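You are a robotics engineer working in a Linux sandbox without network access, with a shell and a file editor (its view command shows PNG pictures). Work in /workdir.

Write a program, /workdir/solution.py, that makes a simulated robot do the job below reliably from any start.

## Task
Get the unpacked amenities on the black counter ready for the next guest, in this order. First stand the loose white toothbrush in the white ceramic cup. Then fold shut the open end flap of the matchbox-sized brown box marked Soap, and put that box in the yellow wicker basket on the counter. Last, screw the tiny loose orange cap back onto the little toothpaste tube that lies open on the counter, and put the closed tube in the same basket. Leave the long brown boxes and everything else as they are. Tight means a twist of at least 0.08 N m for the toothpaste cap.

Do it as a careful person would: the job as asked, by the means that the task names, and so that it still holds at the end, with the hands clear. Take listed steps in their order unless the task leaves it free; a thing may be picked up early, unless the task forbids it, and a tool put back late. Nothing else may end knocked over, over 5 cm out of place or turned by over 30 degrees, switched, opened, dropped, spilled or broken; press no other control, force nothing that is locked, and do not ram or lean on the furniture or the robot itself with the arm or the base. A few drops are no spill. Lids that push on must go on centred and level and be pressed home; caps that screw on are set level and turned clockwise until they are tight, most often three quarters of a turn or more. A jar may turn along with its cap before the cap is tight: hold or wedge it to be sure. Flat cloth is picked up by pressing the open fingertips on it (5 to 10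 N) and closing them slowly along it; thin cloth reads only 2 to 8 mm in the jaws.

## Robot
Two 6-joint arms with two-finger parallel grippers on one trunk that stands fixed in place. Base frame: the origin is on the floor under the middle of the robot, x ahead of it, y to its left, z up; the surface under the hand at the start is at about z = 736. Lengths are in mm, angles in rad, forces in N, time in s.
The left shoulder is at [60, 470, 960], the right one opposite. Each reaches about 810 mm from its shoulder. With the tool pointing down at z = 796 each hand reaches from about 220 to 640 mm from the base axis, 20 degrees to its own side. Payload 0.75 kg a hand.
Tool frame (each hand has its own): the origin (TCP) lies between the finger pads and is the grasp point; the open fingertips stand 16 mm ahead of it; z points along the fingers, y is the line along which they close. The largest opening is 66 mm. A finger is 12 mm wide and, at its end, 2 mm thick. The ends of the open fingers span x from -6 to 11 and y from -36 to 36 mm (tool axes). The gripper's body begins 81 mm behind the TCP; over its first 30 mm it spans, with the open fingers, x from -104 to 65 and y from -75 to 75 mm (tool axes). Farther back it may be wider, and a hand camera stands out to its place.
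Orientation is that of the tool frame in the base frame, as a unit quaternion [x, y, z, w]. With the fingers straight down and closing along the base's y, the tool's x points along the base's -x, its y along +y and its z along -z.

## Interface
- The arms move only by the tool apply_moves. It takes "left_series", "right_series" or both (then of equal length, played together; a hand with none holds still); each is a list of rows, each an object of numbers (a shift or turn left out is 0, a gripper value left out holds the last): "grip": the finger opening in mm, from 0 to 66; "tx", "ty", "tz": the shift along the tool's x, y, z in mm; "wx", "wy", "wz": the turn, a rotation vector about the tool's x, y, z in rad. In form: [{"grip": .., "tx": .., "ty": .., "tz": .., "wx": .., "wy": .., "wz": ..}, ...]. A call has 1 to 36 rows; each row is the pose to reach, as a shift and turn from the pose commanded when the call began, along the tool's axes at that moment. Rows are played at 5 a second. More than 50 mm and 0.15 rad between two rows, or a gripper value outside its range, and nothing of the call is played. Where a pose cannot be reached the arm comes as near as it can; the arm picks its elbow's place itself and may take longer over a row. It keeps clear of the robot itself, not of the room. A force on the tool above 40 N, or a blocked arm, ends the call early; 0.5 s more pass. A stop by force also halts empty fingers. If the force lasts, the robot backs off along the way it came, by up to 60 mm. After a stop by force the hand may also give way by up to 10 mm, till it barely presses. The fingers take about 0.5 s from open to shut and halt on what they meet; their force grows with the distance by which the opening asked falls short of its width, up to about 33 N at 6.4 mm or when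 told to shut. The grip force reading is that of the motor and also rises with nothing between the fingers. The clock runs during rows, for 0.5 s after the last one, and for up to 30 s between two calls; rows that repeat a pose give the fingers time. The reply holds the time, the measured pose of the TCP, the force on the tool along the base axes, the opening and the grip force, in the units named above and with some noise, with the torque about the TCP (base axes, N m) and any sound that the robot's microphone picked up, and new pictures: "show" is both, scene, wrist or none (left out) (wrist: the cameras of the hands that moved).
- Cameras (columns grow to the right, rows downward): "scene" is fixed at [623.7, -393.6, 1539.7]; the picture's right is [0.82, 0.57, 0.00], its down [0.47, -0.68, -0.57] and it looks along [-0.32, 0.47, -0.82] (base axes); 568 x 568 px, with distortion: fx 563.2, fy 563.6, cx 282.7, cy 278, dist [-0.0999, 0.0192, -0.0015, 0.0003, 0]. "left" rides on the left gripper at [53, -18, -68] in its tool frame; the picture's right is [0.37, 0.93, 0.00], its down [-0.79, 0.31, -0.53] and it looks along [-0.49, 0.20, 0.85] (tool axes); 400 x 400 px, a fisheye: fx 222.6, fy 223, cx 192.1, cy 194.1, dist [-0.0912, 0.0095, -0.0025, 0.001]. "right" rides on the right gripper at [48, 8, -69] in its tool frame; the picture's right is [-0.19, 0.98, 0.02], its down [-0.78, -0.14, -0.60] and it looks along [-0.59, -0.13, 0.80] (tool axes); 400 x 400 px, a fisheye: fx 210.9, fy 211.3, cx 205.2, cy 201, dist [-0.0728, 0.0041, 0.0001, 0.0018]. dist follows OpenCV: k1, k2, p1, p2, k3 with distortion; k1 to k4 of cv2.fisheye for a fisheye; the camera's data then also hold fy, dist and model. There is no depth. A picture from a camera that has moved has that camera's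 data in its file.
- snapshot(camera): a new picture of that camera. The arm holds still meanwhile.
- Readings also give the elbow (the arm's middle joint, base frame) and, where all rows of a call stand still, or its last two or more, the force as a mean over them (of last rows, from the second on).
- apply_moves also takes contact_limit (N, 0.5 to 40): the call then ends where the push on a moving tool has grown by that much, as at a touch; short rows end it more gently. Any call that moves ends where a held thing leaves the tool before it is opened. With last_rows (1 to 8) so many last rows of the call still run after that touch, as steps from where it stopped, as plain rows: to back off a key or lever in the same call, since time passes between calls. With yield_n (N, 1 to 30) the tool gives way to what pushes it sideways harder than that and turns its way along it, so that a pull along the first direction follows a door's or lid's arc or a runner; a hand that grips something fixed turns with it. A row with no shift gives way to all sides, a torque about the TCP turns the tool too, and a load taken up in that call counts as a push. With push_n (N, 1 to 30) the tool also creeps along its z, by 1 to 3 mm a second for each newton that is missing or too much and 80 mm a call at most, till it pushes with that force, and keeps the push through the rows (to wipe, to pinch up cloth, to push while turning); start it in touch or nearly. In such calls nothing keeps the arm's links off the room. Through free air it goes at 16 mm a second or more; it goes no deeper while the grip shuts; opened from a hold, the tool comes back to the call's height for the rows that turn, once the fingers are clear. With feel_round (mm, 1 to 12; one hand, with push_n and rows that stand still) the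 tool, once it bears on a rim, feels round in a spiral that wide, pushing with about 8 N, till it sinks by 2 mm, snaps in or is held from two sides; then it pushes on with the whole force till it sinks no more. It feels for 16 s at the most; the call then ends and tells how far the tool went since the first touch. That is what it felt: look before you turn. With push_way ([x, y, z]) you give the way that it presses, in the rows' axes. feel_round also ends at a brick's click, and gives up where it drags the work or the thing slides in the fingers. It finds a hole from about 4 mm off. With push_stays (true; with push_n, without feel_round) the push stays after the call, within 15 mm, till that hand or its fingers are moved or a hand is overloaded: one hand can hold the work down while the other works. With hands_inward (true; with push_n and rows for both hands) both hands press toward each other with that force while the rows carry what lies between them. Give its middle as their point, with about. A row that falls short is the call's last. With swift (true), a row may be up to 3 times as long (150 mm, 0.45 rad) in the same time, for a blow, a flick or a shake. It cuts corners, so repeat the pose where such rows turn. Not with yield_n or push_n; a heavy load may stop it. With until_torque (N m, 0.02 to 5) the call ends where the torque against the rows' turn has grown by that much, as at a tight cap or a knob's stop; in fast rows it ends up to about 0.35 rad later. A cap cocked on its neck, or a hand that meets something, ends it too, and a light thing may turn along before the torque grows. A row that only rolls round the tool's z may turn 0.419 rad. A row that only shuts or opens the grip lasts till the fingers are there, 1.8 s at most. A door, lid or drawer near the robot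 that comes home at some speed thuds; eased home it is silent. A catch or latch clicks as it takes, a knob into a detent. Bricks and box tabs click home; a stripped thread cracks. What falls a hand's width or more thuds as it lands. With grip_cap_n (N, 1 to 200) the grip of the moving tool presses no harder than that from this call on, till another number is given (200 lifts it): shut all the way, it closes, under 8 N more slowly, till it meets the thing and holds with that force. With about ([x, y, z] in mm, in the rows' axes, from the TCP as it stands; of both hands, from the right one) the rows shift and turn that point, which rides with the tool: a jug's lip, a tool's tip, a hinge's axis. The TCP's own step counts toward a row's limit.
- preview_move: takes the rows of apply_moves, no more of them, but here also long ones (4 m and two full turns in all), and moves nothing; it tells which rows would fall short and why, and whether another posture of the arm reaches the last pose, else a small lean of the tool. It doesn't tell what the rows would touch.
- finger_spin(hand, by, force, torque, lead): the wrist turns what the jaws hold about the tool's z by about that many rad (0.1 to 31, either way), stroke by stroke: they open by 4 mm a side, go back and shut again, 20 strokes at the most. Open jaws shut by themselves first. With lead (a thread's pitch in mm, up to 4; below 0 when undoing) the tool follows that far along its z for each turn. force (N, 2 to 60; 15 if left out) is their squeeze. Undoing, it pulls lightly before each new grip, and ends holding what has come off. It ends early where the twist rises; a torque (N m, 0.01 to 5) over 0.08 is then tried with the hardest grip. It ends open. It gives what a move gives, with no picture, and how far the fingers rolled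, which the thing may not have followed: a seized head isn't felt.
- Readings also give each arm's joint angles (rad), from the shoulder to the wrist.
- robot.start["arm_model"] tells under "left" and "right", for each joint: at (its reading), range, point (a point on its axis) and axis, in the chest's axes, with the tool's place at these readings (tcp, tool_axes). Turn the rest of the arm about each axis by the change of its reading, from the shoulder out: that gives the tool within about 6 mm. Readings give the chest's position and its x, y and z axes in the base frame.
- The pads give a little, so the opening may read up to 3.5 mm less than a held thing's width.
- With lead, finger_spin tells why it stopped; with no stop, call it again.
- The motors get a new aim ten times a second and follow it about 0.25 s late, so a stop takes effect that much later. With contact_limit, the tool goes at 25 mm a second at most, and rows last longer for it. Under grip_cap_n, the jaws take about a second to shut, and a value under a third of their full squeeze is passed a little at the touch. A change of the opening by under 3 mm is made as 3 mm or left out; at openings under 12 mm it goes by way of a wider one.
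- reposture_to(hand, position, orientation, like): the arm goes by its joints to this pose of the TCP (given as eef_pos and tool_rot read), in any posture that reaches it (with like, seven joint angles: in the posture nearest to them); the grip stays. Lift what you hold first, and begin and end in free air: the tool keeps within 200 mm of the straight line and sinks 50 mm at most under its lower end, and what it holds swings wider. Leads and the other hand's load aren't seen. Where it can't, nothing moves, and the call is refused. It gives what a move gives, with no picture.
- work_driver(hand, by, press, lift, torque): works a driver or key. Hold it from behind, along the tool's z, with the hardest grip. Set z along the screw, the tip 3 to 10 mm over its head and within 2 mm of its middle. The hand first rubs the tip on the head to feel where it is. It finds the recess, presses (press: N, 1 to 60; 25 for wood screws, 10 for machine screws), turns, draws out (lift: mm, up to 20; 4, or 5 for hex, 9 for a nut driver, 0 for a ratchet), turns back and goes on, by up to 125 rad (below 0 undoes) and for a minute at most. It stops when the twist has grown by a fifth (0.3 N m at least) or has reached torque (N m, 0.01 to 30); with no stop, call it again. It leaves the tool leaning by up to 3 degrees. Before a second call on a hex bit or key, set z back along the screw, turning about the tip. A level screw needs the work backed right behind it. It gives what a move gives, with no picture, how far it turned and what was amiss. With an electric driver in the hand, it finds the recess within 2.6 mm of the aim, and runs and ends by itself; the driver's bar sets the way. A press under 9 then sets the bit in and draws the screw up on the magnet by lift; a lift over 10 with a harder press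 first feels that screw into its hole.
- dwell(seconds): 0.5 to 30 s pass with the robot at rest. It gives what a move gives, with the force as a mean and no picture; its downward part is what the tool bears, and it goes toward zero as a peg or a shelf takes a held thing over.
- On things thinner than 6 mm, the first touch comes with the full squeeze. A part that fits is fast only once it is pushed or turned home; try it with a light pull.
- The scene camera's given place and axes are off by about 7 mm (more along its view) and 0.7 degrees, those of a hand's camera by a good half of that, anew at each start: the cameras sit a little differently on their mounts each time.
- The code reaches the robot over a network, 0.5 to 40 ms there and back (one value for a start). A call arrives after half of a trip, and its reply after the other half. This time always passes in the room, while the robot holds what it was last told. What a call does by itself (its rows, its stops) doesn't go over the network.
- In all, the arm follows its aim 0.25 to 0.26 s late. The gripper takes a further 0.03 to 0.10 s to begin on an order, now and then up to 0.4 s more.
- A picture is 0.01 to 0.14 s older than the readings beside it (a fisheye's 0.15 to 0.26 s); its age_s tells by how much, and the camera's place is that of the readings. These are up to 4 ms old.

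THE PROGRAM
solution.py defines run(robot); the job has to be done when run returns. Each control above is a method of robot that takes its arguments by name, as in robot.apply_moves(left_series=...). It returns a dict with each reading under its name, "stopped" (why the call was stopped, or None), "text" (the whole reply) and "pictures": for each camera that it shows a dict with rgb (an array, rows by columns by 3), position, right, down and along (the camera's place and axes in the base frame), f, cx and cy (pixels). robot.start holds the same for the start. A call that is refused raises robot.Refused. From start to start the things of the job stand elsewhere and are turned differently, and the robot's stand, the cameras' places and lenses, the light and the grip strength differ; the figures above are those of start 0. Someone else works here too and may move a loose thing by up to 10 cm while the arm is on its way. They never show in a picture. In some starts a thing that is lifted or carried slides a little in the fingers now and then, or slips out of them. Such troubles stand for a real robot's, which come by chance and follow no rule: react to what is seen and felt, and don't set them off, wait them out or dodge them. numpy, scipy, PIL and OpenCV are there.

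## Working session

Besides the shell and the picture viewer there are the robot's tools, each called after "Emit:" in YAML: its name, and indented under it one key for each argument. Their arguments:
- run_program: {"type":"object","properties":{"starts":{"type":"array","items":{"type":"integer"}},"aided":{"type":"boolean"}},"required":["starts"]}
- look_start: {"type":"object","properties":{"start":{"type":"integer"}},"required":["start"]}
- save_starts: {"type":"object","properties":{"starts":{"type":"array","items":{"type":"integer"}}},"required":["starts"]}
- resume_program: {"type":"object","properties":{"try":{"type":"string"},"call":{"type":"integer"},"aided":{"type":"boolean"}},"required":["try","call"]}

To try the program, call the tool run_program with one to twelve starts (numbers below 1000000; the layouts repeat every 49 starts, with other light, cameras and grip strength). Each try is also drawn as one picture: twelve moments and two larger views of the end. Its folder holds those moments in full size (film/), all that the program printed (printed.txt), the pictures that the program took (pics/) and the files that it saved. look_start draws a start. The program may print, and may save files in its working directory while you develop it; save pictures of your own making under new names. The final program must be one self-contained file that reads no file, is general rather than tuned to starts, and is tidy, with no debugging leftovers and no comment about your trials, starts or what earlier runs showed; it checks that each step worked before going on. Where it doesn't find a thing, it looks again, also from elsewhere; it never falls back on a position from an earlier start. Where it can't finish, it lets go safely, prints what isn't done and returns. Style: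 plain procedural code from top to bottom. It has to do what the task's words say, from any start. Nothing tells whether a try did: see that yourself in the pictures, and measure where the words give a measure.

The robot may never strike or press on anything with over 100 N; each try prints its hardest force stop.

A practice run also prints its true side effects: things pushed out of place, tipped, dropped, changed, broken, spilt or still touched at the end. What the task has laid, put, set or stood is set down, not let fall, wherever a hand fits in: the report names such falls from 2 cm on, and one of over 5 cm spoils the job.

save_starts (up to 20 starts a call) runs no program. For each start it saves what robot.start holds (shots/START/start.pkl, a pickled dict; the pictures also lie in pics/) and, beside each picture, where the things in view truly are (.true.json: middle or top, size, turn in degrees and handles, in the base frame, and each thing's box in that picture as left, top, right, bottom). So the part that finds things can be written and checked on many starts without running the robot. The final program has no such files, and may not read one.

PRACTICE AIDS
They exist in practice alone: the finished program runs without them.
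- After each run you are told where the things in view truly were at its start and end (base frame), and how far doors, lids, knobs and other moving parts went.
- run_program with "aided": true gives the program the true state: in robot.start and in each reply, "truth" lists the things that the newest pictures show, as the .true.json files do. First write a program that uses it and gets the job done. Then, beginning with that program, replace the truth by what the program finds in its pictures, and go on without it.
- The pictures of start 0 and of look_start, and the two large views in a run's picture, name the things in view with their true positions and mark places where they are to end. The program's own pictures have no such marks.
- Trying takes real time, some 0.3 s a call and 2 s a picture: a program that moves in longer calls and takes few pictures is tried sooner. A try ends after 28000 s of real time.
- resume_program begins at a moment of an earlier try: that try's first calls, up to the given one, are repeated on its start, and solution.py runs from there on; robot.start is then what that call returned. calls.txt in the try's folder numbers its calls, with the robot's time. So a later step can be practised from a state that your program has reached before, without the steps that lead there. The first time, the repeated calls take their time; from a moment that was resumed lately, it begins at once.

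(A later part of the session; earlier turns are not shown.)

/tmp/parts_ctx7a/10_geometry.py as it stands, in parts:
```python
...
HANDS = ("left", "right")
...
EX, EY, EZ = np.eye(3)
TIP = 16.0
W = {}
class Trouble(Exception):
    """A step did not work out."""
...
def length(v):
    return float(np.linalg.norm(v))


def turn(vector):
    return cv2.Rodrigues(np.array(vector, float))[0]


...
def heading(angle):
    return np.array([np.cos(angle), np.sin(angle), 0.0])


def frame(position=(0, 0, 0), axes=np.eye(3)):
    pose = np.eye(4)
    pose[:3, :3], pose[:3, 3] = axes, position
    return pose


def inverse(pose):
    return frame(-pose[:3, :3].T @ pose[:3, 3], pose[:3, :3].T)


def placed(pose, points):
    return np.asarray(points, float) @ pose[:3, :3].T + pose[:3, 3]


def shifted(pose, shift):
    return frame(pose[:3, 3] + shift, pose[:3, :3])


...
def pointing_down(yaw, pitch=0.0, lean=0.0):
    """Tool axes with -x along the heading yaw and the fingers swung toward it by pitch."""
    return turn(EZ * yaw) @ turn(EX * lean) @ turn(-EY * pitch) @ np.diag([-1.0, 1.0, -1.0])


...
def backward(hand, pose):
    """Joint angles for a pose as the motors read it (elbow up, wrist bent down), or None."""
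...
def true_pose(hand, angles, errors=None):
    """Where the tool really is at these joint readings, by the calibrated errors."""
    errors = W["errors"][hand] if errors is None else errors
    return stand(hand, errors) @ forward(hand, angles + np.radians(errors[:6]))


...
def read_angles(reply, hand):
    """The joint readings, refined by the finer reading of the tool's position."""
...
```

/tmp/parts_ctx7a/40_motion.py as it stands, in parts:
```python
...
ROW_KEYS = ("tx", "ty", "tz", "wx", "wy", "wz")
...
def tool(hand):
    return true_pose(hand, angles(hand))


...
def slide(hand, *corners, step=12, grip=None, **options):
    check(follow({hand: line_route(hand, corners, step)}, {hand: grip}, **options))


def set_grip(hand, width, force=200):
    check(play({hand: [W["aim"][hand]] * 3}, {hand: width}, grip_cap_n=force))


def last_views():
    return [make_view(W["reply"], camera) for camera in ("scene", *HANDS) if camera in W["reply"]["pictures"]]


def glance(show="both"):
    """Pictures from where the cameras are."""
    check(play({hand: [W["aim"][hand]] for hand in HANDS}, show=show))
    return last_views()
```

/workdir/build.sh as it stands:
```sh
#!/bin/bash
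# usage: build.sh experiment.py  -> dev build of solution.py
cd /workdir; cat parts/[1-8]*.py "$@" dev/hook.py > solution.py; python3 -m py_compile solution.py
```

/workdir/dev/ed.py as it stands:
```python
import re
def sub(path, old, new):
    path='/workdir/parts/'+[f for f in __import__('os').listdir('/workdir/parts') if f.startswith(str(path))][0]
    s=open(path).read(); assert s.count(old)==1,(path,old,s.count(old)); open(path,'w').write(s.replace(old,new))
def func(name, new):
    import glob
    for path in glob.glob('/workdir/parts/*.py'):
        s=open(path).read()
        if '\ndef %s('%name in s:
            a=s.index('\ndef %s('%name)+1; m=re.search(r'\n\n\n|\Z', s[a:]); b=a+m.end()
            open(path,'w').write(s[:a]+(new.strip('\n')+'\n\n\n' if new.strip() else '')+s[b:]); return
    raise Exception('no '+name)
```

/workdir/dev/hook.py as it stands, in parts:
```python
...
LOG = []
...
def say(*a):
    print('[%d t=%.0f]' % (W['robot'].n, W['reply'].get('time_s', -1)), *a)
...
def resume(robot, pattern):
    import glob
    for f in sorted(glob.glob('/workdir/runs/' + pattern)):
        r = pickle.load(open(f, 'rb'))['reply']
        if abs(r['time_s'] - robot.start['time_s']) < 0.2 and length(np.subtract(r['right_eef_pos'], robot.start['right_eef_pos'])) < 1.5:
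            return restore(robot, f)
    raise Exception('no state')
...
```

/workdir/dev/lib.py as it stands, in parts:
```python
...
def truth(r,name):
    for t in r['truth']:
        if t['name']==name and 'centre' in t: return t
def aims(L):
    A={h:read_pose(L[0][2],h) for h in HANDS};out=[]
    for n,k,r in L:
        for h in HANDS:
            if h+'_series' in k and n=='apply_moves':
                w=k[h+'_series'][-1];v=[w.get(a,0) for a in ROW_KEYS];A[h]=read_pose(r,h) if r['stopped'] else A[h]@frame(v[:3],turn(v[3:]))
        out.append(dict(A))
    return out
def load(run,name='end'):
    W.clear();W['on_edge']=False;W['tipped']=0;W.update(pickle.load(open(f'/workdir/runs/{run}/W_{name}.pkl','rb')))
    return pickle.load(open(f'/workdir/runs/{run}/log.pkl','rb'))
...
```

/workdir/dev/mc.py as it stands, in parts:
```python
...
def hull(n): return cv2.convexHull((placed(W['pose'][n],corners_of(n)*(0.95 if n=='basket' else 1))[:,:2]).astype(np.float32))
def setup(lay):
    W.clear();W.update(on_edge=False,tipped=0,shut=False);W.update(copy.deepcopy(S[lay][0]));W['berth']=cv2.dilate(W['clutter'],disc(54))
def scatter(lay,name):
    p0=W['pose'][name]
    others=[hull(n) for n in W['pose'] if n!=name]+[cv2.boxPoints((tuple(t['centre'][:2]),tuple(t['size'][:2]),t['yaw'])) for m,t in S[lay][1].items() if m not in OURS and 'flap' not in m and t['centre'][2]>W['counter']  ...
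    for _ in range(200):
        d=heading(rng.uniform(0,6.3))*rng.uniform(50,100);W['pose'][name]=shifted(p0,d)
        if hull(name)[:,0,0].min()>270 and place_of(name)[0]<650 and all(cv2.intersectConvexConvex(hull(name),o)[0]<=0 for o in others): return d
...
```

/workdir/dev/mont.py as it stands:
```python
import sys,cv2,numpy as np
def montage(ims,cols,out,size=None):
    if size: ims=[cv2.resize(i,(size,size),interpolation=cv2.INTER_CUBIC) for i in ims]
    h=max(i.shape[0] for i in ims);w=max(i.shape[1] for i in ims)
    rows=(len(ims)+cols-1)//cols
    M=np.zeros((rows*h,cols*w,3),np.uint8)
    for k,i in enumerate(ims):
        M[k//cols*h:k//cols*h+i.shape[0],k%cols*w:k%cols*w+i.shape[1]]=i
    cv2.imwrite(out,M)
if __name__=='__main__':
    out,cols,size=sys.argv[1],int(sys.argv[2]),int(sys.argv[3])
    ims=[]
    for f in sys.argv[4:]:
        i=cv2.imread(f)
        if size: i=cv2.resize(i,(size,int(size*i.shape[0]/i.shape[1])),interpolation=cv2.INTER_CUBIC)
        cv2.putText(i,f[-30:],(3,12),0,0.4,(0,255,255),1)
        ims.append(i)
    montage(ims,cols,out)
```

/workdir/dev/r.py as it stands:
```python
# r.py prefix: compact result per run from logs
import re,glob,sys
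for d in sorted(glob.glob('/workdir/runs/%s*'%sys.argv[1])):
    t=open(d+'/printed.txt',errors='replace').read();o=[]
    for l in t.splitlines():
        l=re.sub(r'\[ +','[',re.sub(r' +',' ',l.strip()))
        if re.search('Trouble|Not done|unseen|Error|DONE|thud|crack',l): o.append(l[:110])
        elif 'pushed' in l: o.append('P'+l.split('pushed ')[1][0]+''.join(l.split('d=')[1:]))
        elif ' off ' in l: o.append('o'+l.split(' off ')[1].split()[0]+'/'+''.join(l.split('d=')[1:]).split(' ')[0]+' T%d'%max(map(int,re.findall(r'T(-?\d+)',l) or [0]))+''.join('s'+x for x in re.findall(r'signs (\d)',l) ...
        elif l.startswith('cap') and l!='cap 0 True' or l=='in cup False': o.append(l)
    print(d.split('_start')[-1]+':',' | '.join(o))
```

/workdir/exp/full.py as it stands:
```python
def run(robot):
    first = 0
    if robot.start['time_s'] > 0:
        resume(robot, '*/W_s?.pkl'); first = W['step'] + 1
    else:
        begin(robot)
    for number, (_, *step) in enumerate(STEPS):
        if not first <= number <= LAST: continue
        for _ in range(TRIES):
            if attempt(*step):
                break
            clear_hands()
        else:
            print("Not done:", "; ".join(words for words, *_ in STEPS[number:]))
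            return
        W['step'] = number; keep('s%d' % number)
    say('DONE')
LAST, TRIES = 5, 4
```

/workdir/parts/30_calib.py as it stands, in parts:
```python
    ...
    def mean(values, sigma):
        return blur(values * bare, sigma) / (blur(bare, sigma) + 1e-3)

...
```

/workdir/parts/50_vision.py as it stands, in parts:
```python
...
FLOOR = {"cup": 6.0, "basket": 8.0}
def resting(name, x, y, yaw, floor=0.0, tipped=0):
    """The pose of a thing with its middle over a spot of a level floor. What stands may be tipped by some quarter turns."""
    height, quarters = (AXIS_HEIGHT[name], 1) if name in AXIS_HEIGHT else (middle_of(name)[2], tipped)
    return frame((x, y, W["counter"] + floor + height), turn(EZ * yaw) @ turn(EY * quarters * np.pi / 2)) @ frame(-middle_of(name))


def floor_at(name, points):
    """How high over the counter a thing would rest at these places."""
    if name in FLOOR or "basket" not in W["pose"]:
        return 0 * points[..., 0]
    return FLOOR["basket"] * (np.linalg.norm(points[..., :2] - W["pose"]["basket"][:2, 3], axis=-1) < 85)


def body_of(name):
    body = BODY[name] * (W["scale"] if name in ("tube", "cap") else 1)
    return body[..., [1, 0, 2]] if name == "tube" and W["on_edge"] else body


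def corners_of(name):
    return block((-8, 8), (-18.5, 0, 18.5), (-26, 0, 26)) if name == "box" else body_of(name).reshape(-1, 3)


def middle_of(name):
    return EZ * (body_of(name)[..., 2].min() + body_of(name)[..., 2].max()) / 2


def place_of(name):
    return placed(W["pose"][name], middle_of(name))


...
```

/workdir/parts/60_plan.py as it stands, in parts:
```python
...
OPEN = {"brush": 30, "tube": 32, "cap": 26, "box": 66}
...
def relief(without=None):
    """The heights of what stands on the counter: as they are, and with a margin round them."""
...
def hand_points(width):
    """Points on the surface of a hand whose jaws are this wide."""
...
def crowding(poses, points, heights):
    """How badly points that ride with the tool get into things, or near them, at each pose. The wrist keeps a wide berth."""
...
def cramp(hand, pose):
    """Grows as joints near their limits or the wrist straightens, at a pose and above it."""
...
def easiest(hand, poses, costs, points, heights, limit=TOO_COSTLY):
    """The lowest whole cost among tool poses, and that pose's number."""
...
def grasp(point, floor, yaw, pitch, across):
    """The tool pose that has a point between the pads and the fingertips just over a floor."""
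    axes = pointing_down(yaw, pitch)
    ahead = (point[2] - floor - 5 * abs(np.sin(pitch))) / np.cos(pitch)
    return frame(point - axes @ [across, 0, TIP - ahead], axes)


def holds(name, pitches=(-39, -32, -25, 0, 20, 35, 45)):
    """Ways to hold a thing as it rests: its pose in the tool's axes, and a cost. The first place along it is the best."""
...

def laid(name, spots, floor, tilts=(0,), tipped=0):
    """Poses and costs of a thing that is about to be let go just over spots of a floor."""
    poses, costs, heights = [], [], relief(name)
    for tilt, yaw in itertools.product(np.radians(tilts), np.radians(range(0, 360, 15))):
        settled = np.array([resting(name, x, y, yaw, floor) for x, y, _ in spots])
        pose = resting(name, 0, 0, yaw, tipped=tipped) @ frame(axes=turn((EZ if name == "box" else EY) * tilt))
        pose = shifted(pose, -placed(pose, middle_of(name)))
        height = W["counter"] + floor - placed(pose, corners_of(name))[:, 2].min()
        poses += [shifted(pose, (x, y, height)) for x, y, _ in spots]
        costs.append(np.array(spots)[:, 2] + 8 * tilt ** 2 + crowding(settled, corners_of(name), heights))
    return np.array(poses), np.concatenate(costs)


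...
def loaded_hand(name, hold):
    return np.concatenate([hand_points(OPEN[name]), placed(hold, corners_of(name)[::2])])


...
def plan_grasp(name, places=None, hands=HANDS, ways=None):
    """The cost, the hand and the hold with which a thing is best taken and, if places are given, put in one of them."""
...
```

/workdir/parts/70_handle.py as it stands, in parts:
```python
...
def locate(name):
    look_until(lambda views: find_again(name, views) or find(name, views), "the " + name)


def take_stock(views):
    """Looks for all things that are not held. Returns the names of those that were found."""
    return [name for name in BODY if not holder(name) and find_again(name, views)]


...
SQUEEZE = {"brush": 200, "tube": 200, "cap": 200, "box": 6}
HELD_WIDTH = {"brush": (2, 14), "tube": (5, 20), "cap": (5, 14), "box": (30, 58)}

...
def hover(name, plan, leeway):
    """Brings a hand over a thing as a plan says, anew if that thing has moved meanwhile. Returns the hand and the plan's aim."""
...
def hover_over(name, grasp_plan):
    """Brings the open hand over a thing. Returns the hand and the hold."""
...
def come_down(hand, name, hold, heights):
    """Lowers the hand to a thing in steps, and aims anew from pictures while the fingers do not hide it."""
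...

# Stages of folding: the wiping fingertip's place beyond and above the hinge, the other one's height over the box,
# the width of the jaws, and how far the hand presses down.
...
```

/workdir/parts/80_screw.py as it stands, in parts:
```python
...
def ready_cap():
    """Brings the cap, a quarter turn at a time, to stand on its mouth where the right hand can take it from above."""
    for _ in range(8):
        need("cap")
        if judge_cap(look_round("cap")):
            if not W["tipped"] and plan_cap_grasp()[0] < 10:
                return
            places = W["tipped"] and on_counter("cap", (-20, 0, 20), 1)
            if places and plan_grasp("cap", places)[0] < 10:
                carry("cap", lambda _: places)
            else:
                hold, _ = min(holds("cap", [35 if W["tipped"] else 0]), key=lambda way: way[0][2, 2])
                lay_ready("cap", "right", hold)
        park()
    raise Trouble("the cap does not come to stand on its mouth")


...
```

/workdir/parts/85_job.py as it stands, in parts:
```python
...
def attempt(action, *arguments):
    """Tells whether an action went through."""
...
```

```bash
cd /workdir && cp -r parts /tmp/parts_v2 && python - <<'E'
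exec(open('dev/ed.py').read())
func('need','')
sub(70,'''# Stages of folding''','''def plan_drag(name):
    """A hand, and its poses for dragging a thing backward to where there is room to take it."""
    heights, poses, costs = relief(name), [], []
    top = np.append(place_of(name)[:2], placed(W["pose"][name], corners_of(name))[:, 2].max())
    yaws = np.radians(range(0, 360, 15))
    for yaw in yaws:
        path = np.array([shifted(W["pose"][name], -heading(yaw) * part) for part in np.linspace(15, DRAG, 8)])
        grasps = np.array([path[-1] @ inverse(hold) for hold, _ in holds(name)])
        poses.append(frame(top + 3 * heading(yaw) - 4 * EZ, pointing_down(yaw, 0.8)) @ frame((-7.5, 0, -TIP)))
        costs.append(0.1 * crowding(grasps, hand_points(OPEN[name]), heights).min()
                     + 0.2 * crowding(path, corners_of(name), heights).mean())
    (_, k), hand = min(((easiest(hand, poses, np.array(costs), hand_points(0), heights), hand) for hand in HANDS),
                       key=lambda option: option[0][0])
    if k is None:
        raise Trouble("no hand can get at the " + name)
    return hand, shifted(poses[k], EZ * 70), (poses[k], shifted(poses[k], -DRAG * heading(yaws[k])))


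def drag_out(name):
    """Rests the shut fingertips on a thing and slides it into the open."""
    hand, (start, end) = hover(name, lambda: plan_drag(name), 2)
    set_grip(hand, 0)
    for height in (25, 10, 0):
        slide(hand, shifted(start, EZ * height), step=4 + height / 5, free=height > 0)
    slide(hand, end, step=4, free=False)
    slide(hand, shifted(end, EZ * 70), step=8)
    locate(name)


def need(*names):
    """Makes sure of where these things are, and that there is room to take those that lie on the counter."""
    found = take_stock(glance())
    for name in names:
        if name not in found:
            locate(name)
        for _ in range(3):
            if name not in FLOOR and not floor_at(name, place_of(name)) and plan_grasp(name)[0] > 12:
                drag_out(name)
                take_stock(last_views())


# Stages of folding''')
sub(70,'''HELD_WIDTH = {''','''DRAG = 50.0
HELD_WIDTH = {''')
sub(80,'''        need("cap")''','''        need("tube", "cap")''')
E
tail -5 parts/60_plan.py; grep -n "need(" parts/*; ./build.sh exp/full.py; cat > dev/mc2.py <<'E'
# blocked cases: where would the drags lead?
import sys; sys.argv+=['0']*3; __name__='x'
exec(open('/workdir/dev/mc.py').read())
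for moving,count in (('basket',200),('tube',72),('cap',72),('box',72),('brush',36)):
  for k in range(count):
    lay=list(S)[k%len(S)];setup(lay)
    if scatter(lay,moving) is None: continue
    for name in ('brush','box','tube','cap'):
        o=[]
        if length((place_of(name)-place_of('basket'))[:2])<190 or name in('tube','cap') and moving in('tube','cap'):
          for _ in range(4):
            c=plan_grasp(name)[0]
            if c<=12: break
            try: hand,_,(a,b)=plan_drag(name)
            except Trouble: o.append('NONE');break
            d=b[:3,3]-a[:3,3];p=W['pose'][name];hit=set()
            for f in np.linspace(0,1,15):
                W['pose'][name]=shifted(p,d*f)
                hit|={n for n in W['pose'] if n!=name and cv2.intersectConvexConvex(hull(name),hull(n))[0]>0}
            o.append('%d %s %d x%.0f %s'%(c,hand[0],np.degrees(np.arctan2(d[1],d[0])),crowding(a[None],hand_points(0),relief(name))[0],','.join(hit)))
        if o: print(moving,lay,name,' | '.join(o),'-> %d'%c,flush=True)
        if name in('brush','box'): del W['pose'][name]
E
export OMP_NUM_THREADS=1 OPENBLAS_NUM_THREADS=1; time timeout 560 python dev/mc2.py
```

```text
        if cost < best[0]:
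            best = cost, hand, hold
    return best


parts/70_handle.py:261:def need(*names):
parts/80_screw.py:100:        need("tube", "cap")
parts/85_job.py:33:        need("cup", "brush")
parts/85_job.py:40:        need("basket", "box")
parts/85_job.py:48:        need("basket", name)
parts/85_job.py:58:    need("tube")
basket 31 tube 25 r -90 x2  -> 0
basket 30 tube 25 r -105 x3  -> 0
basket 18 box 25 l -165 x0  -> 0
basket 13 tube NONE -> 25
basket 23 tube 25 r 149 x0  -> 0
basket 10 tube 25 r -105 x2  -> 0
basket 23 tube 25 r 149 x0  -> 0
basket 8 tube 25 r -90 x2  -> 2
basket 25 tube 25 l 149 x2  -> 0
basket 11 tube 25 r 135 x0  -> 0
basket 10 tube 25 r -105 x2  -> 0
basket 25 tube 25 l 149 x2  -> 0
basket 21 tube 25 r -90 x1  -> 0
tube 22 tube 25 l 165 x2  -> 0
tube 11 tube 25 r -165 x3  -> 0
tube 21 tube 13 r -90 x1  -> 0
tube 11 tube 25 r -165 x3  -> 0
tube 10 tube 25 r -165 x2  -> 0
tube 5 tube 24 l 165 x0  -> 0
box 17 box 25 l 180 x0  -> 0
real	0m56.755s
user	0m54.842s
sys	0m1.626s
```

Emit:
run_program:
  starts: [43,89]
  aided: true

```text
start 43: the program ran to its end; ended at 463 s after 216 calls; force stops 0; side effects: none; picture: runs/060_start43/film.png
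truly, at the start (base frame, mm): toothbrush middle [348.0, -266.0, 746.0], turned -147.0 degrees; toothbrush cup top [549.0, -301.0, 746.0], turned -76.0 degrees; right end flap middle [351.0, 31.0, 764.0], turned to 149.9 degrees (shut 0.0, open 165.0); soap box middle [361.0, 59.0, 748.0], turned -109.0 degrees; counter basket middle [499.0, -30.0, 775.0], turned 88.0 degrees; toothpaste tube middle [355.0, -133.0, 747.0], turned -4.0 degrees; left end flap middle [369.0, 83.0, 748.0], turned to -0.0 degrees (shut 0.0, open 165.0); toothpaste cap middle [317.0, -147.0, 746.0], turned -47.0 degrees; toothbrush cup middle [549.0, -301.0, 790.0], turned -76.0 degrees; shampoo bottle cap middle [619.0, 128.0, 808.0], turned -37.0 degrees; small shampoo bottle middle [619.0, 128.0, 776.0], turned -37.0 degrees; body wash bottle cap middle [644.0, 177.0, 808.0], turned -123.0 degrees; small body wash bottle middle [644.0, 177.0, 776.0], turned -123.0 degrees; comb box middle [642.0, -330.0, 746.0], turned 84.0 degrees; lotion bottle cap middle [642.0, 264.0, 808.0], turned -50.0 degrees; small steel bin middle [580.0, -540.0, 822.0], turned -67.0 degrees
truly, at the end (base frame, mm): toothbrush middle [560.0, -311.0, 826.0], turned -40.0 degrees; toothbrush cup top [549.0, -301.0, 746.0], turned -76.0 degrees; right end flap middle [465.0, -9.0, 755.0], turned to -0.0 degrees (shut 0.0, open 165.0); soap box middle [489.0, -2.0, 755.0], turned -165.0 degrees; counter basket middle [499.0, -30.0, 775.0], turned 88.0 degrees; toothpaste tube middle [479.0, -56.0, 754.0], turned 72.0 degrees; toothbrush cup middle [549.0, -301.0, 790.0], turned -76.0 degrees; toothpaste cap middle [509.0, -66.0, 754.0], turned 72.0 degrees; lotion bottle cap middle [642.0, 264.0, 808.0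], turned -50.0 degrees; shampoo bottle cap middle [619.0, 128.0, 808.0], turned -37.0 degrees; body wash bottle cap middle [644.0, 177.0, 808.0], turned -123.0 degrees; left end flap middle [514.0, 4.0, 755.0], turned to -0.0 degrees (shut 0.0, open 165.0); small lotion bottle middle [642.0, 264.0, 776.0], turned -50.0 degrees; small shampoo bottle middle [619.0, 128.0, 776.0], turned -37.0 degrees; small body wash bottle middle [644.0, 177.0, 776.0], turned -123.0 degrees; comb box middle [642.0, -330.0, 746.0], turned 84.0 degrees
truly, parts that move: right end flap turns from 0 (shut) to 165 (open) degrees: 149.9 at the start, -0 to 149.9 on the way, -0 at the end; left end flap turns from 0 (shut) to 165 (open) degrees: -0 at the start, -0 to -0 on the way, -0 at the end; right end flap turns from 0 (shut) to 165 (open) degrees: 149.9 at the start, 149.9 to 149.9 on the way, 149.9 at the end; left end flap turns from 0 (shut) to 165 (open) degrees: -0 at the start, -0 to -0 on the way, -0 at the end; left end flap turns from 0 (shut) to 165 (open) degrees: -0 at the start, -0 to -0 on the way, -0 at the end; right end flap turns from 0 (shut) to 165 (open) degrees: -0 at the start, -0 to -0 on the way, -0 at the end; spray bottle trigger turns from 0 (shut) to 20 (open) degrees: -0 at the start, -0 to -0 on the way, -0 at the end; left end flap turns from 0 (shut) to 165 (open) degrees: -0 at the start, -0 to -0 on the way, -0 at the end

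start 89: the program ran to its end; ended at 457 s after 225 calls; force stops 0; side effects: none; picture: runs/060_start89/film.png
truly, at the start (base frame, mm): toothbrush middle [437.0, -206.0, 735.0], turned 23.0 degrees; right end flap middle [398.0, 94.0, 752.0], turned to 155.2 degrees (shut 0.0, open 165.0); soap box middle [400.0, 124.0, 736.0], turned -94.0 degrees; counter basket middle [556.0, -41.0, 763.0], turned 9.0 degrees; toothpaste tube middle [430.0, -87.0, 735.0], turned 4.0 degrees; soap bar middle [400.0, 124.0, 736.0], turned -94.0 degrees; left end flap middle [402.0, 149.0, 736.0], turned to -0.0 degrees (shut 0.0, open 165.0); toothpaste cap middle [399.0, -97.0, 734.0], turned -41.0 degrees; toothbrush cup middle [648.0, -206.0, 778.0], turned -70.0 degrees; shampoo bottle cap middle [660.0, 202.0, 796.0], turned -33.0 degrees; small shampoo bottle middle [660.0, 202.0, 764.0], turned -33.0 degrees; body wash bottle cap middle [671.0, 278.0, 796.0], turned -102.0 degrees; small steel bin middle [678.0, -447.0, 814.0], turned -59.0 degrees; lotion bottle cap middle [644.0, 337.0, 796.0], turned -9.0 degrees; small body wash bottle middle [671.0, 278.0, 764.0], turned -102.0 degrees; small lotion bottle middle [644.0, 337.0, 764.0], turned -9.0 degrees
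truly, at the end (base frame, mm): toothbrush middle [663.0, -202.0, 816.0], turned 0.0 degrees; toothbrush cup top [648.0, -206.0, 734.0], turned -70.0 degrees; right end flap middle [504.0, 3.0, 743.0], turned to -0.0 degrees (shut 0.0, open 165.0); soap box middle [510.0, 28.0, 743.0], turned -104.0 degrees; counter basket middle [538.0, 20.0, 763.0], turned 9.0 degrees; toothpaste tube middle [557.0, 38.0, 742.0], turned 17.0 degrees; left end flap middle [516.0, 52.0, 743.0], turned to -0.0 degrees (shut 0.0, open 165.0); lotion bottle cap middle [644.0, 337.0, 796.0], turned -9.0 degrees; toothbrush cup middle [648.0, -206.0, 778.0], turned -70.0 degrees; shampoo bottle cap middle [660.0, 202.0, 796.0], turned -33.0 degrees; body wash bottle cap middle [671.0, 278.0, 796.0], turned -102.0 degrees; small lotion bottle middle [644.0, 337.0, 764.0], turned -9.0 degrees; small shampoo bottle middle [660.0, 202.0, 764.0], turned -33.0 degrees; small body wash bottle middle [671.0, 278.0, 764.0], turned -102.0 degrees; toothpaste cap middle [566.0, 7.0, 742.0], turned 17.0 degrees
truly, parts that move: right end flap turns from 0 (shut) to 165 (open) degrees: 155.2 at the start, -0 to 155.2 on the way, -0 at the end; left end flap turns from 0 (shut) to 165 (open) degrees: -0 at the start, -0 to -0 on the way, -0 at the end; left end flap turns from 0 (shut) to 165 (open) degrees: -0 at the start, -0 to -0 on the way, -0 at the end; left end flap turns from 0 (shut) to 165 (open) degrees: -0 at the start, -0 to -0 on the way, -0 at the end; right end flap turns from 0 (shut) to 165 (open) degrees: 155.2 at the start, 155.2 to 155.2 on the way, 155.2 at the end; right end flap turns from 0 (shut) to 165 (open) degrees: -0 at the start, -0 to -0 on the way, -0 at the end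; spray bottle trigger turns from 0 (shut) to 20 (open) degrees: -0 at the start, -0 to -0 on the way, -0 at the end; right cabinet door turns from 0 (shut) to 100 (open) degrees: 0 at the start, 0 to 0 on the way, 0 at the end
```

```bash
cd /workdir && python dev/r.py 060; python - <<'E'
exec(open('dev/lib.py').read())
L=load('060_start89')
for i,(n,k,r) in enumerate(L[:26]):
    b=[t for t in r.get('truth',[]) if t['name']=='counter basket']
    o=''
    for h in HANDS:
        P=placed(true_pose(h,read_angles(r,h)),hand_points(r[h+'_opening']));o+=' %s %s low %.0f'%(h[0],np.round(r[h+'_eef_pos']),P[:,2].min()-W['counter'])
    print(i,'t%.0f'%r['time_s'],b[0]['centre'] if b else '-',o)
E
```

```text
43: in cup False | PT-3.1 62/63 | o-2.6/-3.1 T12s0 | o-4.7/-5.4 T16s0 | o-5.2/-6.2 T35s3 | o-5.4/-6.2 T31s3 | [216 t=463] DONE
89: PF0.0 62/63 | PT-2.2 63/63 | o-2.4/-2.2 T12s0 | o-4.3/-4.9 T14s0 | o-5.2/-5.8 T29s3 | o-5.5/-5.8 T29s3 | [225 t=457] DONE
0 t0 [556.0, -41.0, 763.0]  l [330. 129. 984.] low 235 r [ 402. -230. 1018.] low 272
1 t4 [556.0, -41.0, 763.0]  l [379. 140. 866.] low 119 r [ 381. -141.  866.] low 121
2 t8 [556.0, -41.0, 763.0]  l [440. 211. 955.] low 203 r [ 439. -209.  955.] low 204
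3 t10 [556.0, -41.0, 763.0]  l [330. 151. 926.] low 172 r [ 330. -151.  926.] low 173
4 t14 [556.0, -41.0, 763.0]  l [478. 151. 993.] low 247 r [ 479. -151.  994.] low 249
5 t16 [556.0, -41.0, 763.0]  l [430. 150. 876.] low 128 r [ 431. -150.  877.] low 131
6 t19 [556.0, -41.0, 763.0]  l [340. 259. 867.] low 110 r [ 341. -258.  866.] low 109
7 t23 [556.0, -41.0, 763.0]  l [380. 150. 856.] low 109 r [ 380. -152.  856.] low 112
8 t26 [556.0, -41.0, 763.0]  l [400. 180. 916.] low 172 r [ 401. -180.  916.] low 172
9 t31 [556.0, -41.0, 763.0]  l [417. 246. 969.] low 216 r [ 418. -245.  969.] low 219
10 t33 [556.0, -41.0, 763.0]  l [420. 251. 976.] low 225 r [ 419. -250.  976.] low 228
11 t37 [556.0, -41.0, 763.0]  l [340. 129. 966.] low 221 r [ 340. -130.  966.] low 221
12 t39 [556.0, -41.0, 763.0]  l [299. 251. 999.] low 251 r [ 300. -250. 1000.] low 255
13 t58 [556.0, -41.0, 763.0]  l [299. 251. 999.] low 251 r [ 300. -250. 1000.] low 255
14 t64 [537.0, 20.0, 763.0]  l [299. 251. 999.] low 251 r [ 460. -198.  814.] low 68
15 t64 [537.0, 20.0, 763.0]  l [299. 251. 999.] low 251 r [ 460. -198.  814.] low 68
16 t67 [537.0, 20.0, 763.0]  l [299. 251. 999.] low 251 r [ 464. -196.  784.] low 39
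17 t69 [537.0, 20.0, 763.0]  l [299. 251. 999.] low 251 r [ 464. -195.  766.] low 21
18 t71 [537.0, 20.0, 763.0]  l [299. 251. 999.] low 251 r [ 463. -195.  755.] low 9
19 t72 [537.0, 20.0, 763.0]  l [299. 251. 999.] low 251 r [ 463. -196.  748.] low 3
20 t74 [537.0, 20.0, 763.0]  l [299. 251. 999.] low 251 r [ 462. -196.  745.] low -0
21 t75 [537.0, 20.0, 763.0]  l [299. 251. 999.] low 251 r [ 463. -196.  745.] low -0
22 t78 [537.0, 20.0, 763.0]  l [299. 251. 999.] low 251 r [ 461. -197.  800.] low 54
23 t82 [537.0, 20.0, 763.0]  l [299. 251. 999.] low 251 r [ 654. -240.  966.] low 195
24 t84 [537.0, 20.0, 763.0]  l [299. 251. 999.] low 251 r [ 662. -216.  971.] low 193
25 t85 [537.0, 20.0, 763.0]  l [299. 251. 999.] low 251 r [ 662. -216.  971.] low 193
```

```bash
cd /workdir && python - <<'E'
exec(open('dev/lib.py').read())
L=load('060_start89');A=aims(L)
c=np.array([556,-41.]);o=[]
for w in L[14][1]['right_series']:
    v=[w.get(a,0) for a in ROW_KEYS];p=true_pose('right',backward('right',A[13]['right']@frame(v[:3],turn(v[3:]))))
    P=placed(p,hand_points(66))
    o.append(np.hypot(np.maximum(np.linalg.norm(P[:,:2]-c,axis=1)-110,0),np.maximum(P[:,2]-W['counter']-72,0)).min())
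print('gap hand to basket along call 14:',np.round(o))
E
cat exp/fault.py | head -40; cat dev/o.sh
```

```text
gap hand to basket along call 14: [257. 237. 216. 194. 171. 148. 124. 100.  77.  59.  43.  43.  43.  43.  43.]
# fault injection: drop the named things once each, after some calls of carrying
_follow = follow
FAULT = {}
def follow(routes, grips=None, **options):
    if not FAULT:
        rng = np.random.default_rng(int(abs(W['robot'].start['right_eef_pos'][0]) * 10) + SEED)
        FAULT.update({n: int(rng.integers(*r)) for n, r in DROPS.items()}, rng=rng)
    for hand in routes:
        name = W['held'][hand]
        if name in FAULT:
            FAULT[name] -= 1
            if FAULT[name] == 0:
                n = max(1, int(len(routes[hand]) * FAULT['rng'].uniform(0.2, 1)))
                _follow({h: r[:n] for h, r in routes.items()}, grips, rest=0)
                say('Trouble injected', name, tool(hand)[:3, 3].round())
                set_grip(hand, min(66, opening(hand) + 14)); set_grip(hand, 0, 5)
                return 'injected'
    return _follow(routes, grips, **options)
#!/bin/bash
cd /workdir; n=${1:-$(ls runs | tail -1 | cut -c1-3)}
for d in runs/${n}*; do echo "== $d"; grep -av '^$' $d/printed.txt | grep -av KEEP | grep -av '^    ' | grep -av '^Traceback' | sed 's/File ".*solution.py", //' | cut -c1-${2:-220}; done
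```

```bash
cd /workdir && grep -a KEEP runs/060_start43/printed.txt runs/060_start89/printed.txt | head -14; cat > exp/e36.py <<'E'
NAMES={'tube':'toothpaste tube','cap':'toothpaste cap','box':'soap box','brush':'toothbrush'}
def forced(name, hand, yaw):
    top = np.append(place_of(name)[:2], placed(W["pose"][name], corners_of(name))[:, 2].max())
    p = frame(top + 3 * heading(yaw) - 4 * EZ, pointing_down(yaw, 0.8)) @ frame((-7.5, 0, -TIP))
    print('  cost %.1f' % easiest(hand, [p], 0., hand_points(0), relief(name))[0], end='')
    return hand, shifted(p, EZ * 70), (p, shifted(p, -DRAG * heading(yaw)))
def last(name):
    return next(t for t in (truth(NAMES[name], r) for _, _, r in LOG[::-1]) if t)
def run(robot):
    global plan_drag
    resume(robot, '060*/W_s0.pkl')
    take_stock(glance())
    for name, hand, yaw in (('tube','left',-90),('tube','left',-30),('tube','right',75),('cap','right',60),('cap','right',90),('box','left',-60),('box','left',0),('brush','right',90)):
        plan_drag = lambda n: forced(n, hand, np.radians(yaw))
        a = last(name); n = len(LOG)
        attempt(drag_out, name); take_stock(last_views())
        b = last(name); d = np.subtract(b['centre'], a['centre']) @ turn(EZ * np.radians(yaw))
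        say(name, yaw, 'moved', d.round(), 'yaw', b['yaw'] - a['yaw'], 'tilt', a['tilt'], b['tilt'], 'Fz', [r[hand + '_wrist_force'][2] for _, _, r in LOG[n:]][-6:], 'err', (place_of(name) - b['centre']).round())
E
./build.sh exp/e36.py
```

```text
runs/060_start43/printed.txt:[12 t=39] KEEP s0
runs/060_start43/printed.txt:[35 t=115] KEEP s1
runs/060_start43/printed.txt:[59 t=159] KEEP s2
runs/060_start43/printed.txt:[68 t=179] KEEP s3
runs/060_start43/printed.txt:[204 t=429] KEEP s4
runs/060_start43/printed.txt:[216 t=463] KEEP s5
runs/060_start43/printed.txt:[216 t=463] KEEP end
runs/060_start89/printed.txt:[12 t=39] KEEP s0
runs/060_start89/printed.txt:[31 t=102] KEEP s1
runs/060_start89/printed.txt:[55 t=146] KEEP s2
runs/060_start89/printed.txt:[63 t=163] KEEP s3
runs/060_start89/printed.txt:[216 t=436] KEEP s4
runs/060_start89/printed.txt:[225 t=457] KEEP s5
runs/060_start89/printed.txt:[225 t=457] KEEP end
```

Emit:
resume_program:
  try: "060_start43"
  call: 12
  aided: true

```text
start 43: the program ran to its end; ended at 260 s after 91 calls; force stops 0; side effects: none; picture: runs/061_start43/film.png
truly, at the start (base frame, mm): toothbrush middle [348.0, -266.0, 746.0], turned -147.0 degrees; toothbrush cup top [549.0, -301.0, 746.0], turned -76.0 degrees; right end flap middle [351.0, 31.0, 764.0], turned to 149.9 degrees (shut 0.0, open 165.0); soap box middle [361.0, 59.0, 748.0], turned -109.0 degrees; counter basket middle [499.0, -30.0, 775.0], turned 88.0 degrees; toothpaste tube middle [355.0, -133.0, 747.0], turned -4.0 degrees; left end flap middle [369.0, 83.0, 748.0], turned to -0.0 degrees (shut 0.0, open 165.0); toothpaste cap middle [317.0, -147.0, 746.0], turned -47.0 degrees; toothbrush cup middle [549.0, -301.0, 790.0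], turned -76.0 degrees; shampoo bottle cap middle [619.0, 128.0, 808.0], turned -37.0 degrees; small shampoo bottle middle [619.0, 128.0, 776.0], turned -37.0 degrees; body wash bottle cap middle [644.0, 177.0, 808.0], turned -123.0 degrees; small body wash bottle middle [644.0, 177.0, 776.0], turned -123.0 degrees; comb box middle [642.0, -330.0, 746.0], turned 84.0 degrees; lotion bottle cap middle [642.0, 264.0, 808.0], turned -50.0 degrees; small steel bin middle [580.0, -540.0, 822.0], turned -67.0 degrees
truly, at the end (base frame, mm): toothbrush middle [348.0, -266.0, 746.0], turned -147.0 degrees; toothbrush cup top [549.0, -301.0, 746.0], turned -76.0 degrees; right end flap middle [351.0, 31.0, 764.0], turned to 149.9 degrees (shut 0.0, open 165.0); soap box middle [361.0, 59.0, 748.0], turned -109.0 degrees; counter basket middle [501.0, -15.0, 775.0], turned 79.0 degrees; toothpaste tube middle [356.0, -133.0, 747.0], turned -5.0 degrees; toothpaste cap middle [317.0, -147.0, 746.0], turned -47.0 degrees; toothbrush cup middle [549.0, -301.0, 790.0], turned -76.0 degrees; comb box middle [642.0, -330.0, 746.0], turned 84.0 degrees; left end flap middle [369.0, 83.0, 748.0], turned to -0.0 degrees (shut 0.0, open 165.0); small steel bin middle [580.0, -540.0, 822.0], turned -67.0 degrees; left end flap middle [652.0, -235.0, 745.0], turned to -0.0 degrees (shut 0.0, open 165.0); travel dental kit box middle [709.0, -345.0, 750.0], turned -98.0 degrees; right end flap middle [722.0, -249.0, 749.0], turned to -0.0 degrees (shut 0.0, open 165.0); lotion bottle cap middle [642.0, 264.0, 808.0], turned -50.0 degrees; shampoo bottle cap middle [619.0, 128.0, 808.0], turned -37.0 degrees
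truly, parts that move: right end flap turns from 0 (shut) to 165 (open) degrees: 149.9 at the start, 149.9 to 149.9 on the way, 149.9 at the end; left end flap turns from 0 (shut) to 165 (open) degrees: -0 at the start, -0 to -0 on the way, -0 at the end; left end flap turns from 0 (shut) to 165 (open) degrees: -0 at the start, -0 to -0 on the way, -0 at the end; left end flap turns from 0 (shut) to 165 (open) degrees: -0 at the start, -0 to -0 on the way, -0 at the end; spray bottle trigger turns from 0 (shut) to 20 (open) degrees: -0 at the start, -0 to -0 on the way, -0 at the end; right end flap turns from 0 (shut) to 165 (open) degrees: 149.9 at the start, 149.9 to 149.9 on the way, 149.9 at the end; right end flap turns from 0 (shut) to 165 (open) degrees: -0 at the start, -0 to -0 on the way, -0 at the end
```

```bash
cd /workdir && dev/o.sh
```

```text
== runs/061_start43
  cost inf[11 t=62] tube -90 moved [0. 0. 0.] yaw 0.0 tilt 90 90 Fz [6.3, 6.3, 11.0, -6.9, -7.7, -8.3] err [ 3. -2.  1.]
  cost 4.3[21 t=86] tube -30 moved [1. 0. 0.] yaw -1.0 tilt 90 90 Fz [6.4, 5.9, 8.8, -10.6, -7.8, -7.4] err [ 3. -1.  1.]
  cost 0.7[33 t=115] tube 75 moved [0. 0. 0.] yaw 0.0 tilt 90 90 Fz [8.4, 9.2, 12.4, -12.6, -10.4, -11.2] err [ 4. -2.  1.]
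  cost inf[42 t=135] cap 60 moved [0. 0. 0.] yaw 0.0 tilt 0 0 Fz [9.6, 7.9, 14.1, -14.9, -13.6, -14.1] err [ 4. -1.  1.]
  cost 0.4[51 t=155] cap 90 moved [0. 0. 0.] yaw 0.0 tilt 0 0 Fz [7.3, 7.7, 12.9, -13.6, -10.4, -11.4] err [ 4. -0.  1.]
  cost 7.1[69 t=204] box -60 moved [0. 0. 0.] yaw 0.0 tilt 0 0 Fz [5.7, 7.4, 11.4, -11.6, -7.8, -8.8] err [ 3. -1.  1.]
  cost 0.5[80 t=232] box 0 moved [0. 0. 0.] yaw 0.0 tilt 0 0 Fz [5.6, 5.3, 10.8, -11.5, -8.8, -9.8] err [ 3. -1.  1.]
  cost 7.2[91 t=260] brush 90 moved [0. 0. 0.] yaw 0.0 tilt 0 0 Fz [8.9, 8.2, 12.0, -7.7, -12.0, -10.4] err [ 2. -4. -1.]
```

```bash
cd /workdir && python - <<'E'
exec(open('dev/lib.py').read())
L=load('061_start43');lb=None
print(W['counter'],truth(L[1][2],'toothpaste tube'),truth(L[1][2],'toothpaste cap'),truth(L[1][2],'soap box'))
for i,(n,k,r) in enumerate(L):
    b=truth(r,'counter basket') if 'truth' in r else None
    if b and b['centre']!=lb: lb=b['centre'];print('\nbasket',i,lb)
    for h in HANDS:
        if h+'_series' in k and r[h+'_opening']<5:
            p=placed(true_pose(h,read_angles(r,h)),[7.5,0,16])-EZ*W['counter']
            if p[2]<18: print(i,h[0],p.round(1),end='; ')
E
```

```text
741.0327108432921 {'name': 'toothpaste tube', 'centre': [355.0, -133.0, 747.0], 'size': [19.0, 13.0, 65.0], 'yaw': -4.0, 'tilt': 90, 'foot_top_z': [740.0, 753.0]} {'name': 'toothpaste cap', 'centre': [317.0, -147.0, 746.0], 'size': [11.0, 11.0, 11.0], 'yaw': -47.0, 'tilt': 0, 'foot_top_z': [740.0, 751.0]} {'name': 'soap box', 'centre': [361.0, 59.0, 748.0], 'size': [51.0, 37.0, 16.0], 'yaw': -109.0, 'tilt': 0, 'foot_top_z': [740.0, 756.0]}

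basket 0 [499.0, -30.0, 775.0]
8 l [ 360.7 -138.7   13.5]; 
basket 9 [501.0, -15.0, 775.0]
9 l [357.7 -91.4  12.5]; 18 l [ 362.2 -137.9   13.5]; 19 l [ 319.2 -109.5    4.1]; 30 r [ 363.  -128.8   13.4]; 31 r [ 348.8 -177.7   10.3]; 38 r [ 322.6 -145.8   17.5]; 39 r [ 324.2 -143.    12. ]; 40 r [ 299.2 -186.7   10. ]; 47 r [ 320.5 -145.4   17.2]; 48 r [ 322.9 -142.1   11.9]; 49 r [ 321.4 -193.3    8.2]; 66 l [368.   53.   16.8]; 67 l [341.9  97.7  12.5]; 77 l [368.7  55.7  16.9]; 78 l [318.   58.7  10.7]; 87 r [ 350.7 -263.2   12.8]; 88 r [ 352.7 -263.1    5.5]; 89 r [ 351.  -312.9    3.4]; 
```

```bash
cd /workdir && python - <<'E'
exec(open('dev/ed.py').read())
func('plan_drag','')
func('drag_out','''
def pull_out(name):
    """Pinches the end of a thing that lies hemmed in, and pulls it into the open."""
    hand, hold = hover_over(name, lambda: plan_grasp(name, ways=pinches(name)))
    shift = plan_pull(hand, name, hold)
    come_down(hand, name, hold, (40, 20, 9, 3, 0))
    set_grip(hand, 0, 6)
    slide(hand, shifted(tool(hand), shift + 2 * EZ), step=5, free=False)
    set_grip(hand, OPEN[name])
    slide(hand, shifted(tool(hand), EZ * 70))
    locate(name)
    take_stock(last_views())
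''')
sub(70,'''                drag_out(name)
                take_stock(last_views())
''','''                pull_out(name)
''')
sub(70,'DRAG = 50.0\n','')
sub(60,'''def laid(name''','''def pinches(name):
    """Slanting holds near either end of a thing, good enough to pull it along the counter."""
    pose, reach = resting(name, 0, 0, 0, tipped=W["tipped"]), 0.3 * np.ptp(body_of(name)[..., 2])
    ends = placed(pose, middle_of(name) + np.outer((-reach, reach), EZ))
    return [(inverse(grasp(end, W["counter"] + 1, yaw + slant, pitch, 2.5)) @ pose, 10 * slant ** 2)
            for end, yaw, slant, pitch in itertools.product(ends, (0, np.pi), np.linspace(-0.6, 0.6, 7), (-0.65, 0.8))]


def laid(name''')
s=open('parts/60_plan.py').read()
open('parts/60_plan.py','w').write(s+'''def plan_pull(hand, name, hold):
    """The shift along the counter that has a clear path and leaves the most room to take a thing."""
    heights, ways = relief(name), np.array([inverse(way) for way, _ in holds(name)])

    def hindrance(shift):
        path = np.array([shifted(W["pose"][name], shift * part) for part in np.linspace(0.2, 1, 9)])
        return (crowding(path @ inverse(hold), loaded_hand(name, hold), heights).mean() + cramp(hand, path[-1] @ inverse(hold))
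                + 0.3 * crowding(path[-1] @ ways, hand_points(OPEN[name]), heights).min())

    return min((55 * heading(yaw) for yaw in np.radians(range(0, 360, 15))), key=hindrance)


''')
s=open('dev/mc2.py').read()
s=s.replace('''            try: hand,_,(a,b)=plan_drag(name)
            except Trouble: o.append('NONE');break
            d=b[:3,3]-a[:3,3];p=W['pose'][name];hit=set()''','''            pc,hand,hold=plan_grasp(name,ways=pinches(name));D=length((place_of(name)-place_of('basket'))[:2])
            if hand is None: o.append('NONE D%d'%D);break
            d=plan_pull(hand,name,hold);p=W['pose'][name];hit=set();a=p@inverse(hold);o.append('D%d pc%.0f sl%.1f z%.0f'%(D,pc,hold[1,2],inverse(hold)[2,3]))''')
open('dev/mc2.py','w').write(s)
E
export OMP_NUM_THREADS=1 OPENBLAS_NUM_THREADS=1; time timeout 560 python dev/mc2.py
```

```text
basket 31 tube D126 pc3 sl-0.0 z-6 | 25 r -105 x0  -> 0
basket 30 tube D125 pc7 sl0.2 z-4 | 25 r -105 x3 cap -> 0
basket 18 box D136 pc4 sl-0.2 z-22 | 25 l 135 x0  -> 0
basket 13 tube NONE D115 -> 25
basket 23 tube D141 pc4 sl-0.2 z-5 | 25 r -135 x1 cap -> 0
basket 10 tube D125 pc3 sl-0.0 z-5 | 25 r -105 x1  -> 0
basket 23 tube D138 pc3 sl-0.0 z-5 | 25 r -135 x0 cap -> 0
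basket 8 tube D134 pc6 sl-0.4 z-5 | 25 r -105 x0  -> 0
basket 25 tube D129 pc7 sl-0.2 z-5 | 25 r -105 x0  -> 0
basket 11 tube D143 pc5 sl-0.4 z-47 | 25 r -135 x1 cap -> 0
basket 10 tube D123 pc3 sl-0.2 z-5 | 25 r -105 x1  -> 0
basket 25 tube D125 pc7 sl0.2 z-3 | 25 r -105 x1  -> 0
basket 21 tube D131 pc3 sl-0.2 z-6 | 25 r -135 x0 cap -> 0
basket 21 cap D168 pc19 sl0.0 z18 | 16 r -30 x19 tube -> 0
tube 22 tube NONE D122 -> 25
tube 11 tube NONE D123 -> 25
tube 21 tube D132 pc3 sl-0.0 z-6 | 13 r -120 x0  -> 0
tube 11 tube NONE D122 -> 25
tube 10 tube NONE D123 -> 25
tube 5 tube D139 pc3 sl-0.2 z-59 | 24 l 119 x2  -> 0
box 17 box D143 pc1 sl-0.2 z-24 | 25 l 180 x0  -> 0
real	0m50.427s
user	0m48.882s
sys	0m1.457s
```

```bash
cd /workdir && cat > dev/mc3.py <<'E'
# tube right at the basket's rim, from all sides and with all turns of the basket
import sys; sys.argv=['x','0','0','1']; __name__='x'
exec(open('/workdir/dev/mc.py').read())
def cases(n):
    rng=np.random.default_rng(1)
    for k in range(n):
        lay=list(S)[k%len(S)];setup(lay);del W['pose']['brush'],W['pose']['box']
        for _ in range(99):
            D,a=rng.uniform(113,140),rng.uniform(-.3,.7);p=place_of('tube')+D*heading(a)
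            W['pose']['basket']=resting('basket',p[0],p[1],rng.uniform(0,3.2))
            if all(cv2.intersectConvexConvex(hull('basket'),hull(n))[0]<=0 for n in('tube','cup')): yield D,a;break
def mk(reach,slants,pitches):
    pose=resting('tube',0,0,0);ends=placed(pose,middle_of('tube')+np.outer((-reach,reach),EZ))
    return [(inverse(grasp(e,W['counter']+1,y+s,p,2.5))@pose,10*s*s) for e,y,s,p in itertools.product(ends,(0,np.pi),slants,pitches)]
if __name__=='x' and os.environ.get('GO'):
  R=[]
  for D,a in cases(60):
    R.append([D,plan_grasp('tube')[0]]+[plan_grasp('tube',ways=mk(*v))[0] for v in((19,np.linspace(-.6,.6,7),(-.65,.8)),(19,np.linspace(-.8,.8,9),(-.65,.8)),(19,np.linspace(-.8,.8,9),(-.7,.9)),(21,np.linspace(-.8,.8,17),(-.7,.9)))])
  R=np.array(R);print(len(R),(R[:,1:]>12).sum(0),(R[:,1:]>=25).sum(0));print(R[R[:,2]>12].round())
E
export OMP_NUM_THREADS=1 OPENBLAS_NUM_THREADS=1; time GO=1 timeout 560 python dev/mc3.py
```

```text
60 [46 21 21 21 19] [42 20 16 17 14]
[[118.  25.  25.  25.  25.  25.]
 [121.  25.  25.  25.  25.  25.]
 [120.  25.  25.  25.  25.  25.]
 [118.  25.  25.  25.  25.  25.]
 [117.  25.  25.  25.  25.  25.]
 [113.  25.  25.  25.  25.  25.]
 [122.  25.  25.  17.  13.  13.]
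 [115.  25.  25.  25.  25.  25.]
 [123.  25.  25.  14.  12.  11.]
 [116.  25.  25.  25.  25.  11.]
 [121.  25.  25.  25.  25.  25.]
 [118.  25.  25.  25.  25.  25.]
 [121.  25.  25.  25.  25.  25.]
 [123.  25.  25.  13.  25.  18.]
 [125.  25.  25.  12.  13.  13.]
 [116.  25.  25.  25.  25.  25.]
 [114.  25.  25.  25.  25.  25.]
 [128.  25.  17.  13.  14.  14.]
 [117.  25.  25.  25.  25.  25.]
 [114.  25.  25.  25.  25.  25.]
 [116.  25.  25.  25.  25.  25.]]
real	0m14.158s
user	0m13.545s
sys	0m0.604s
```

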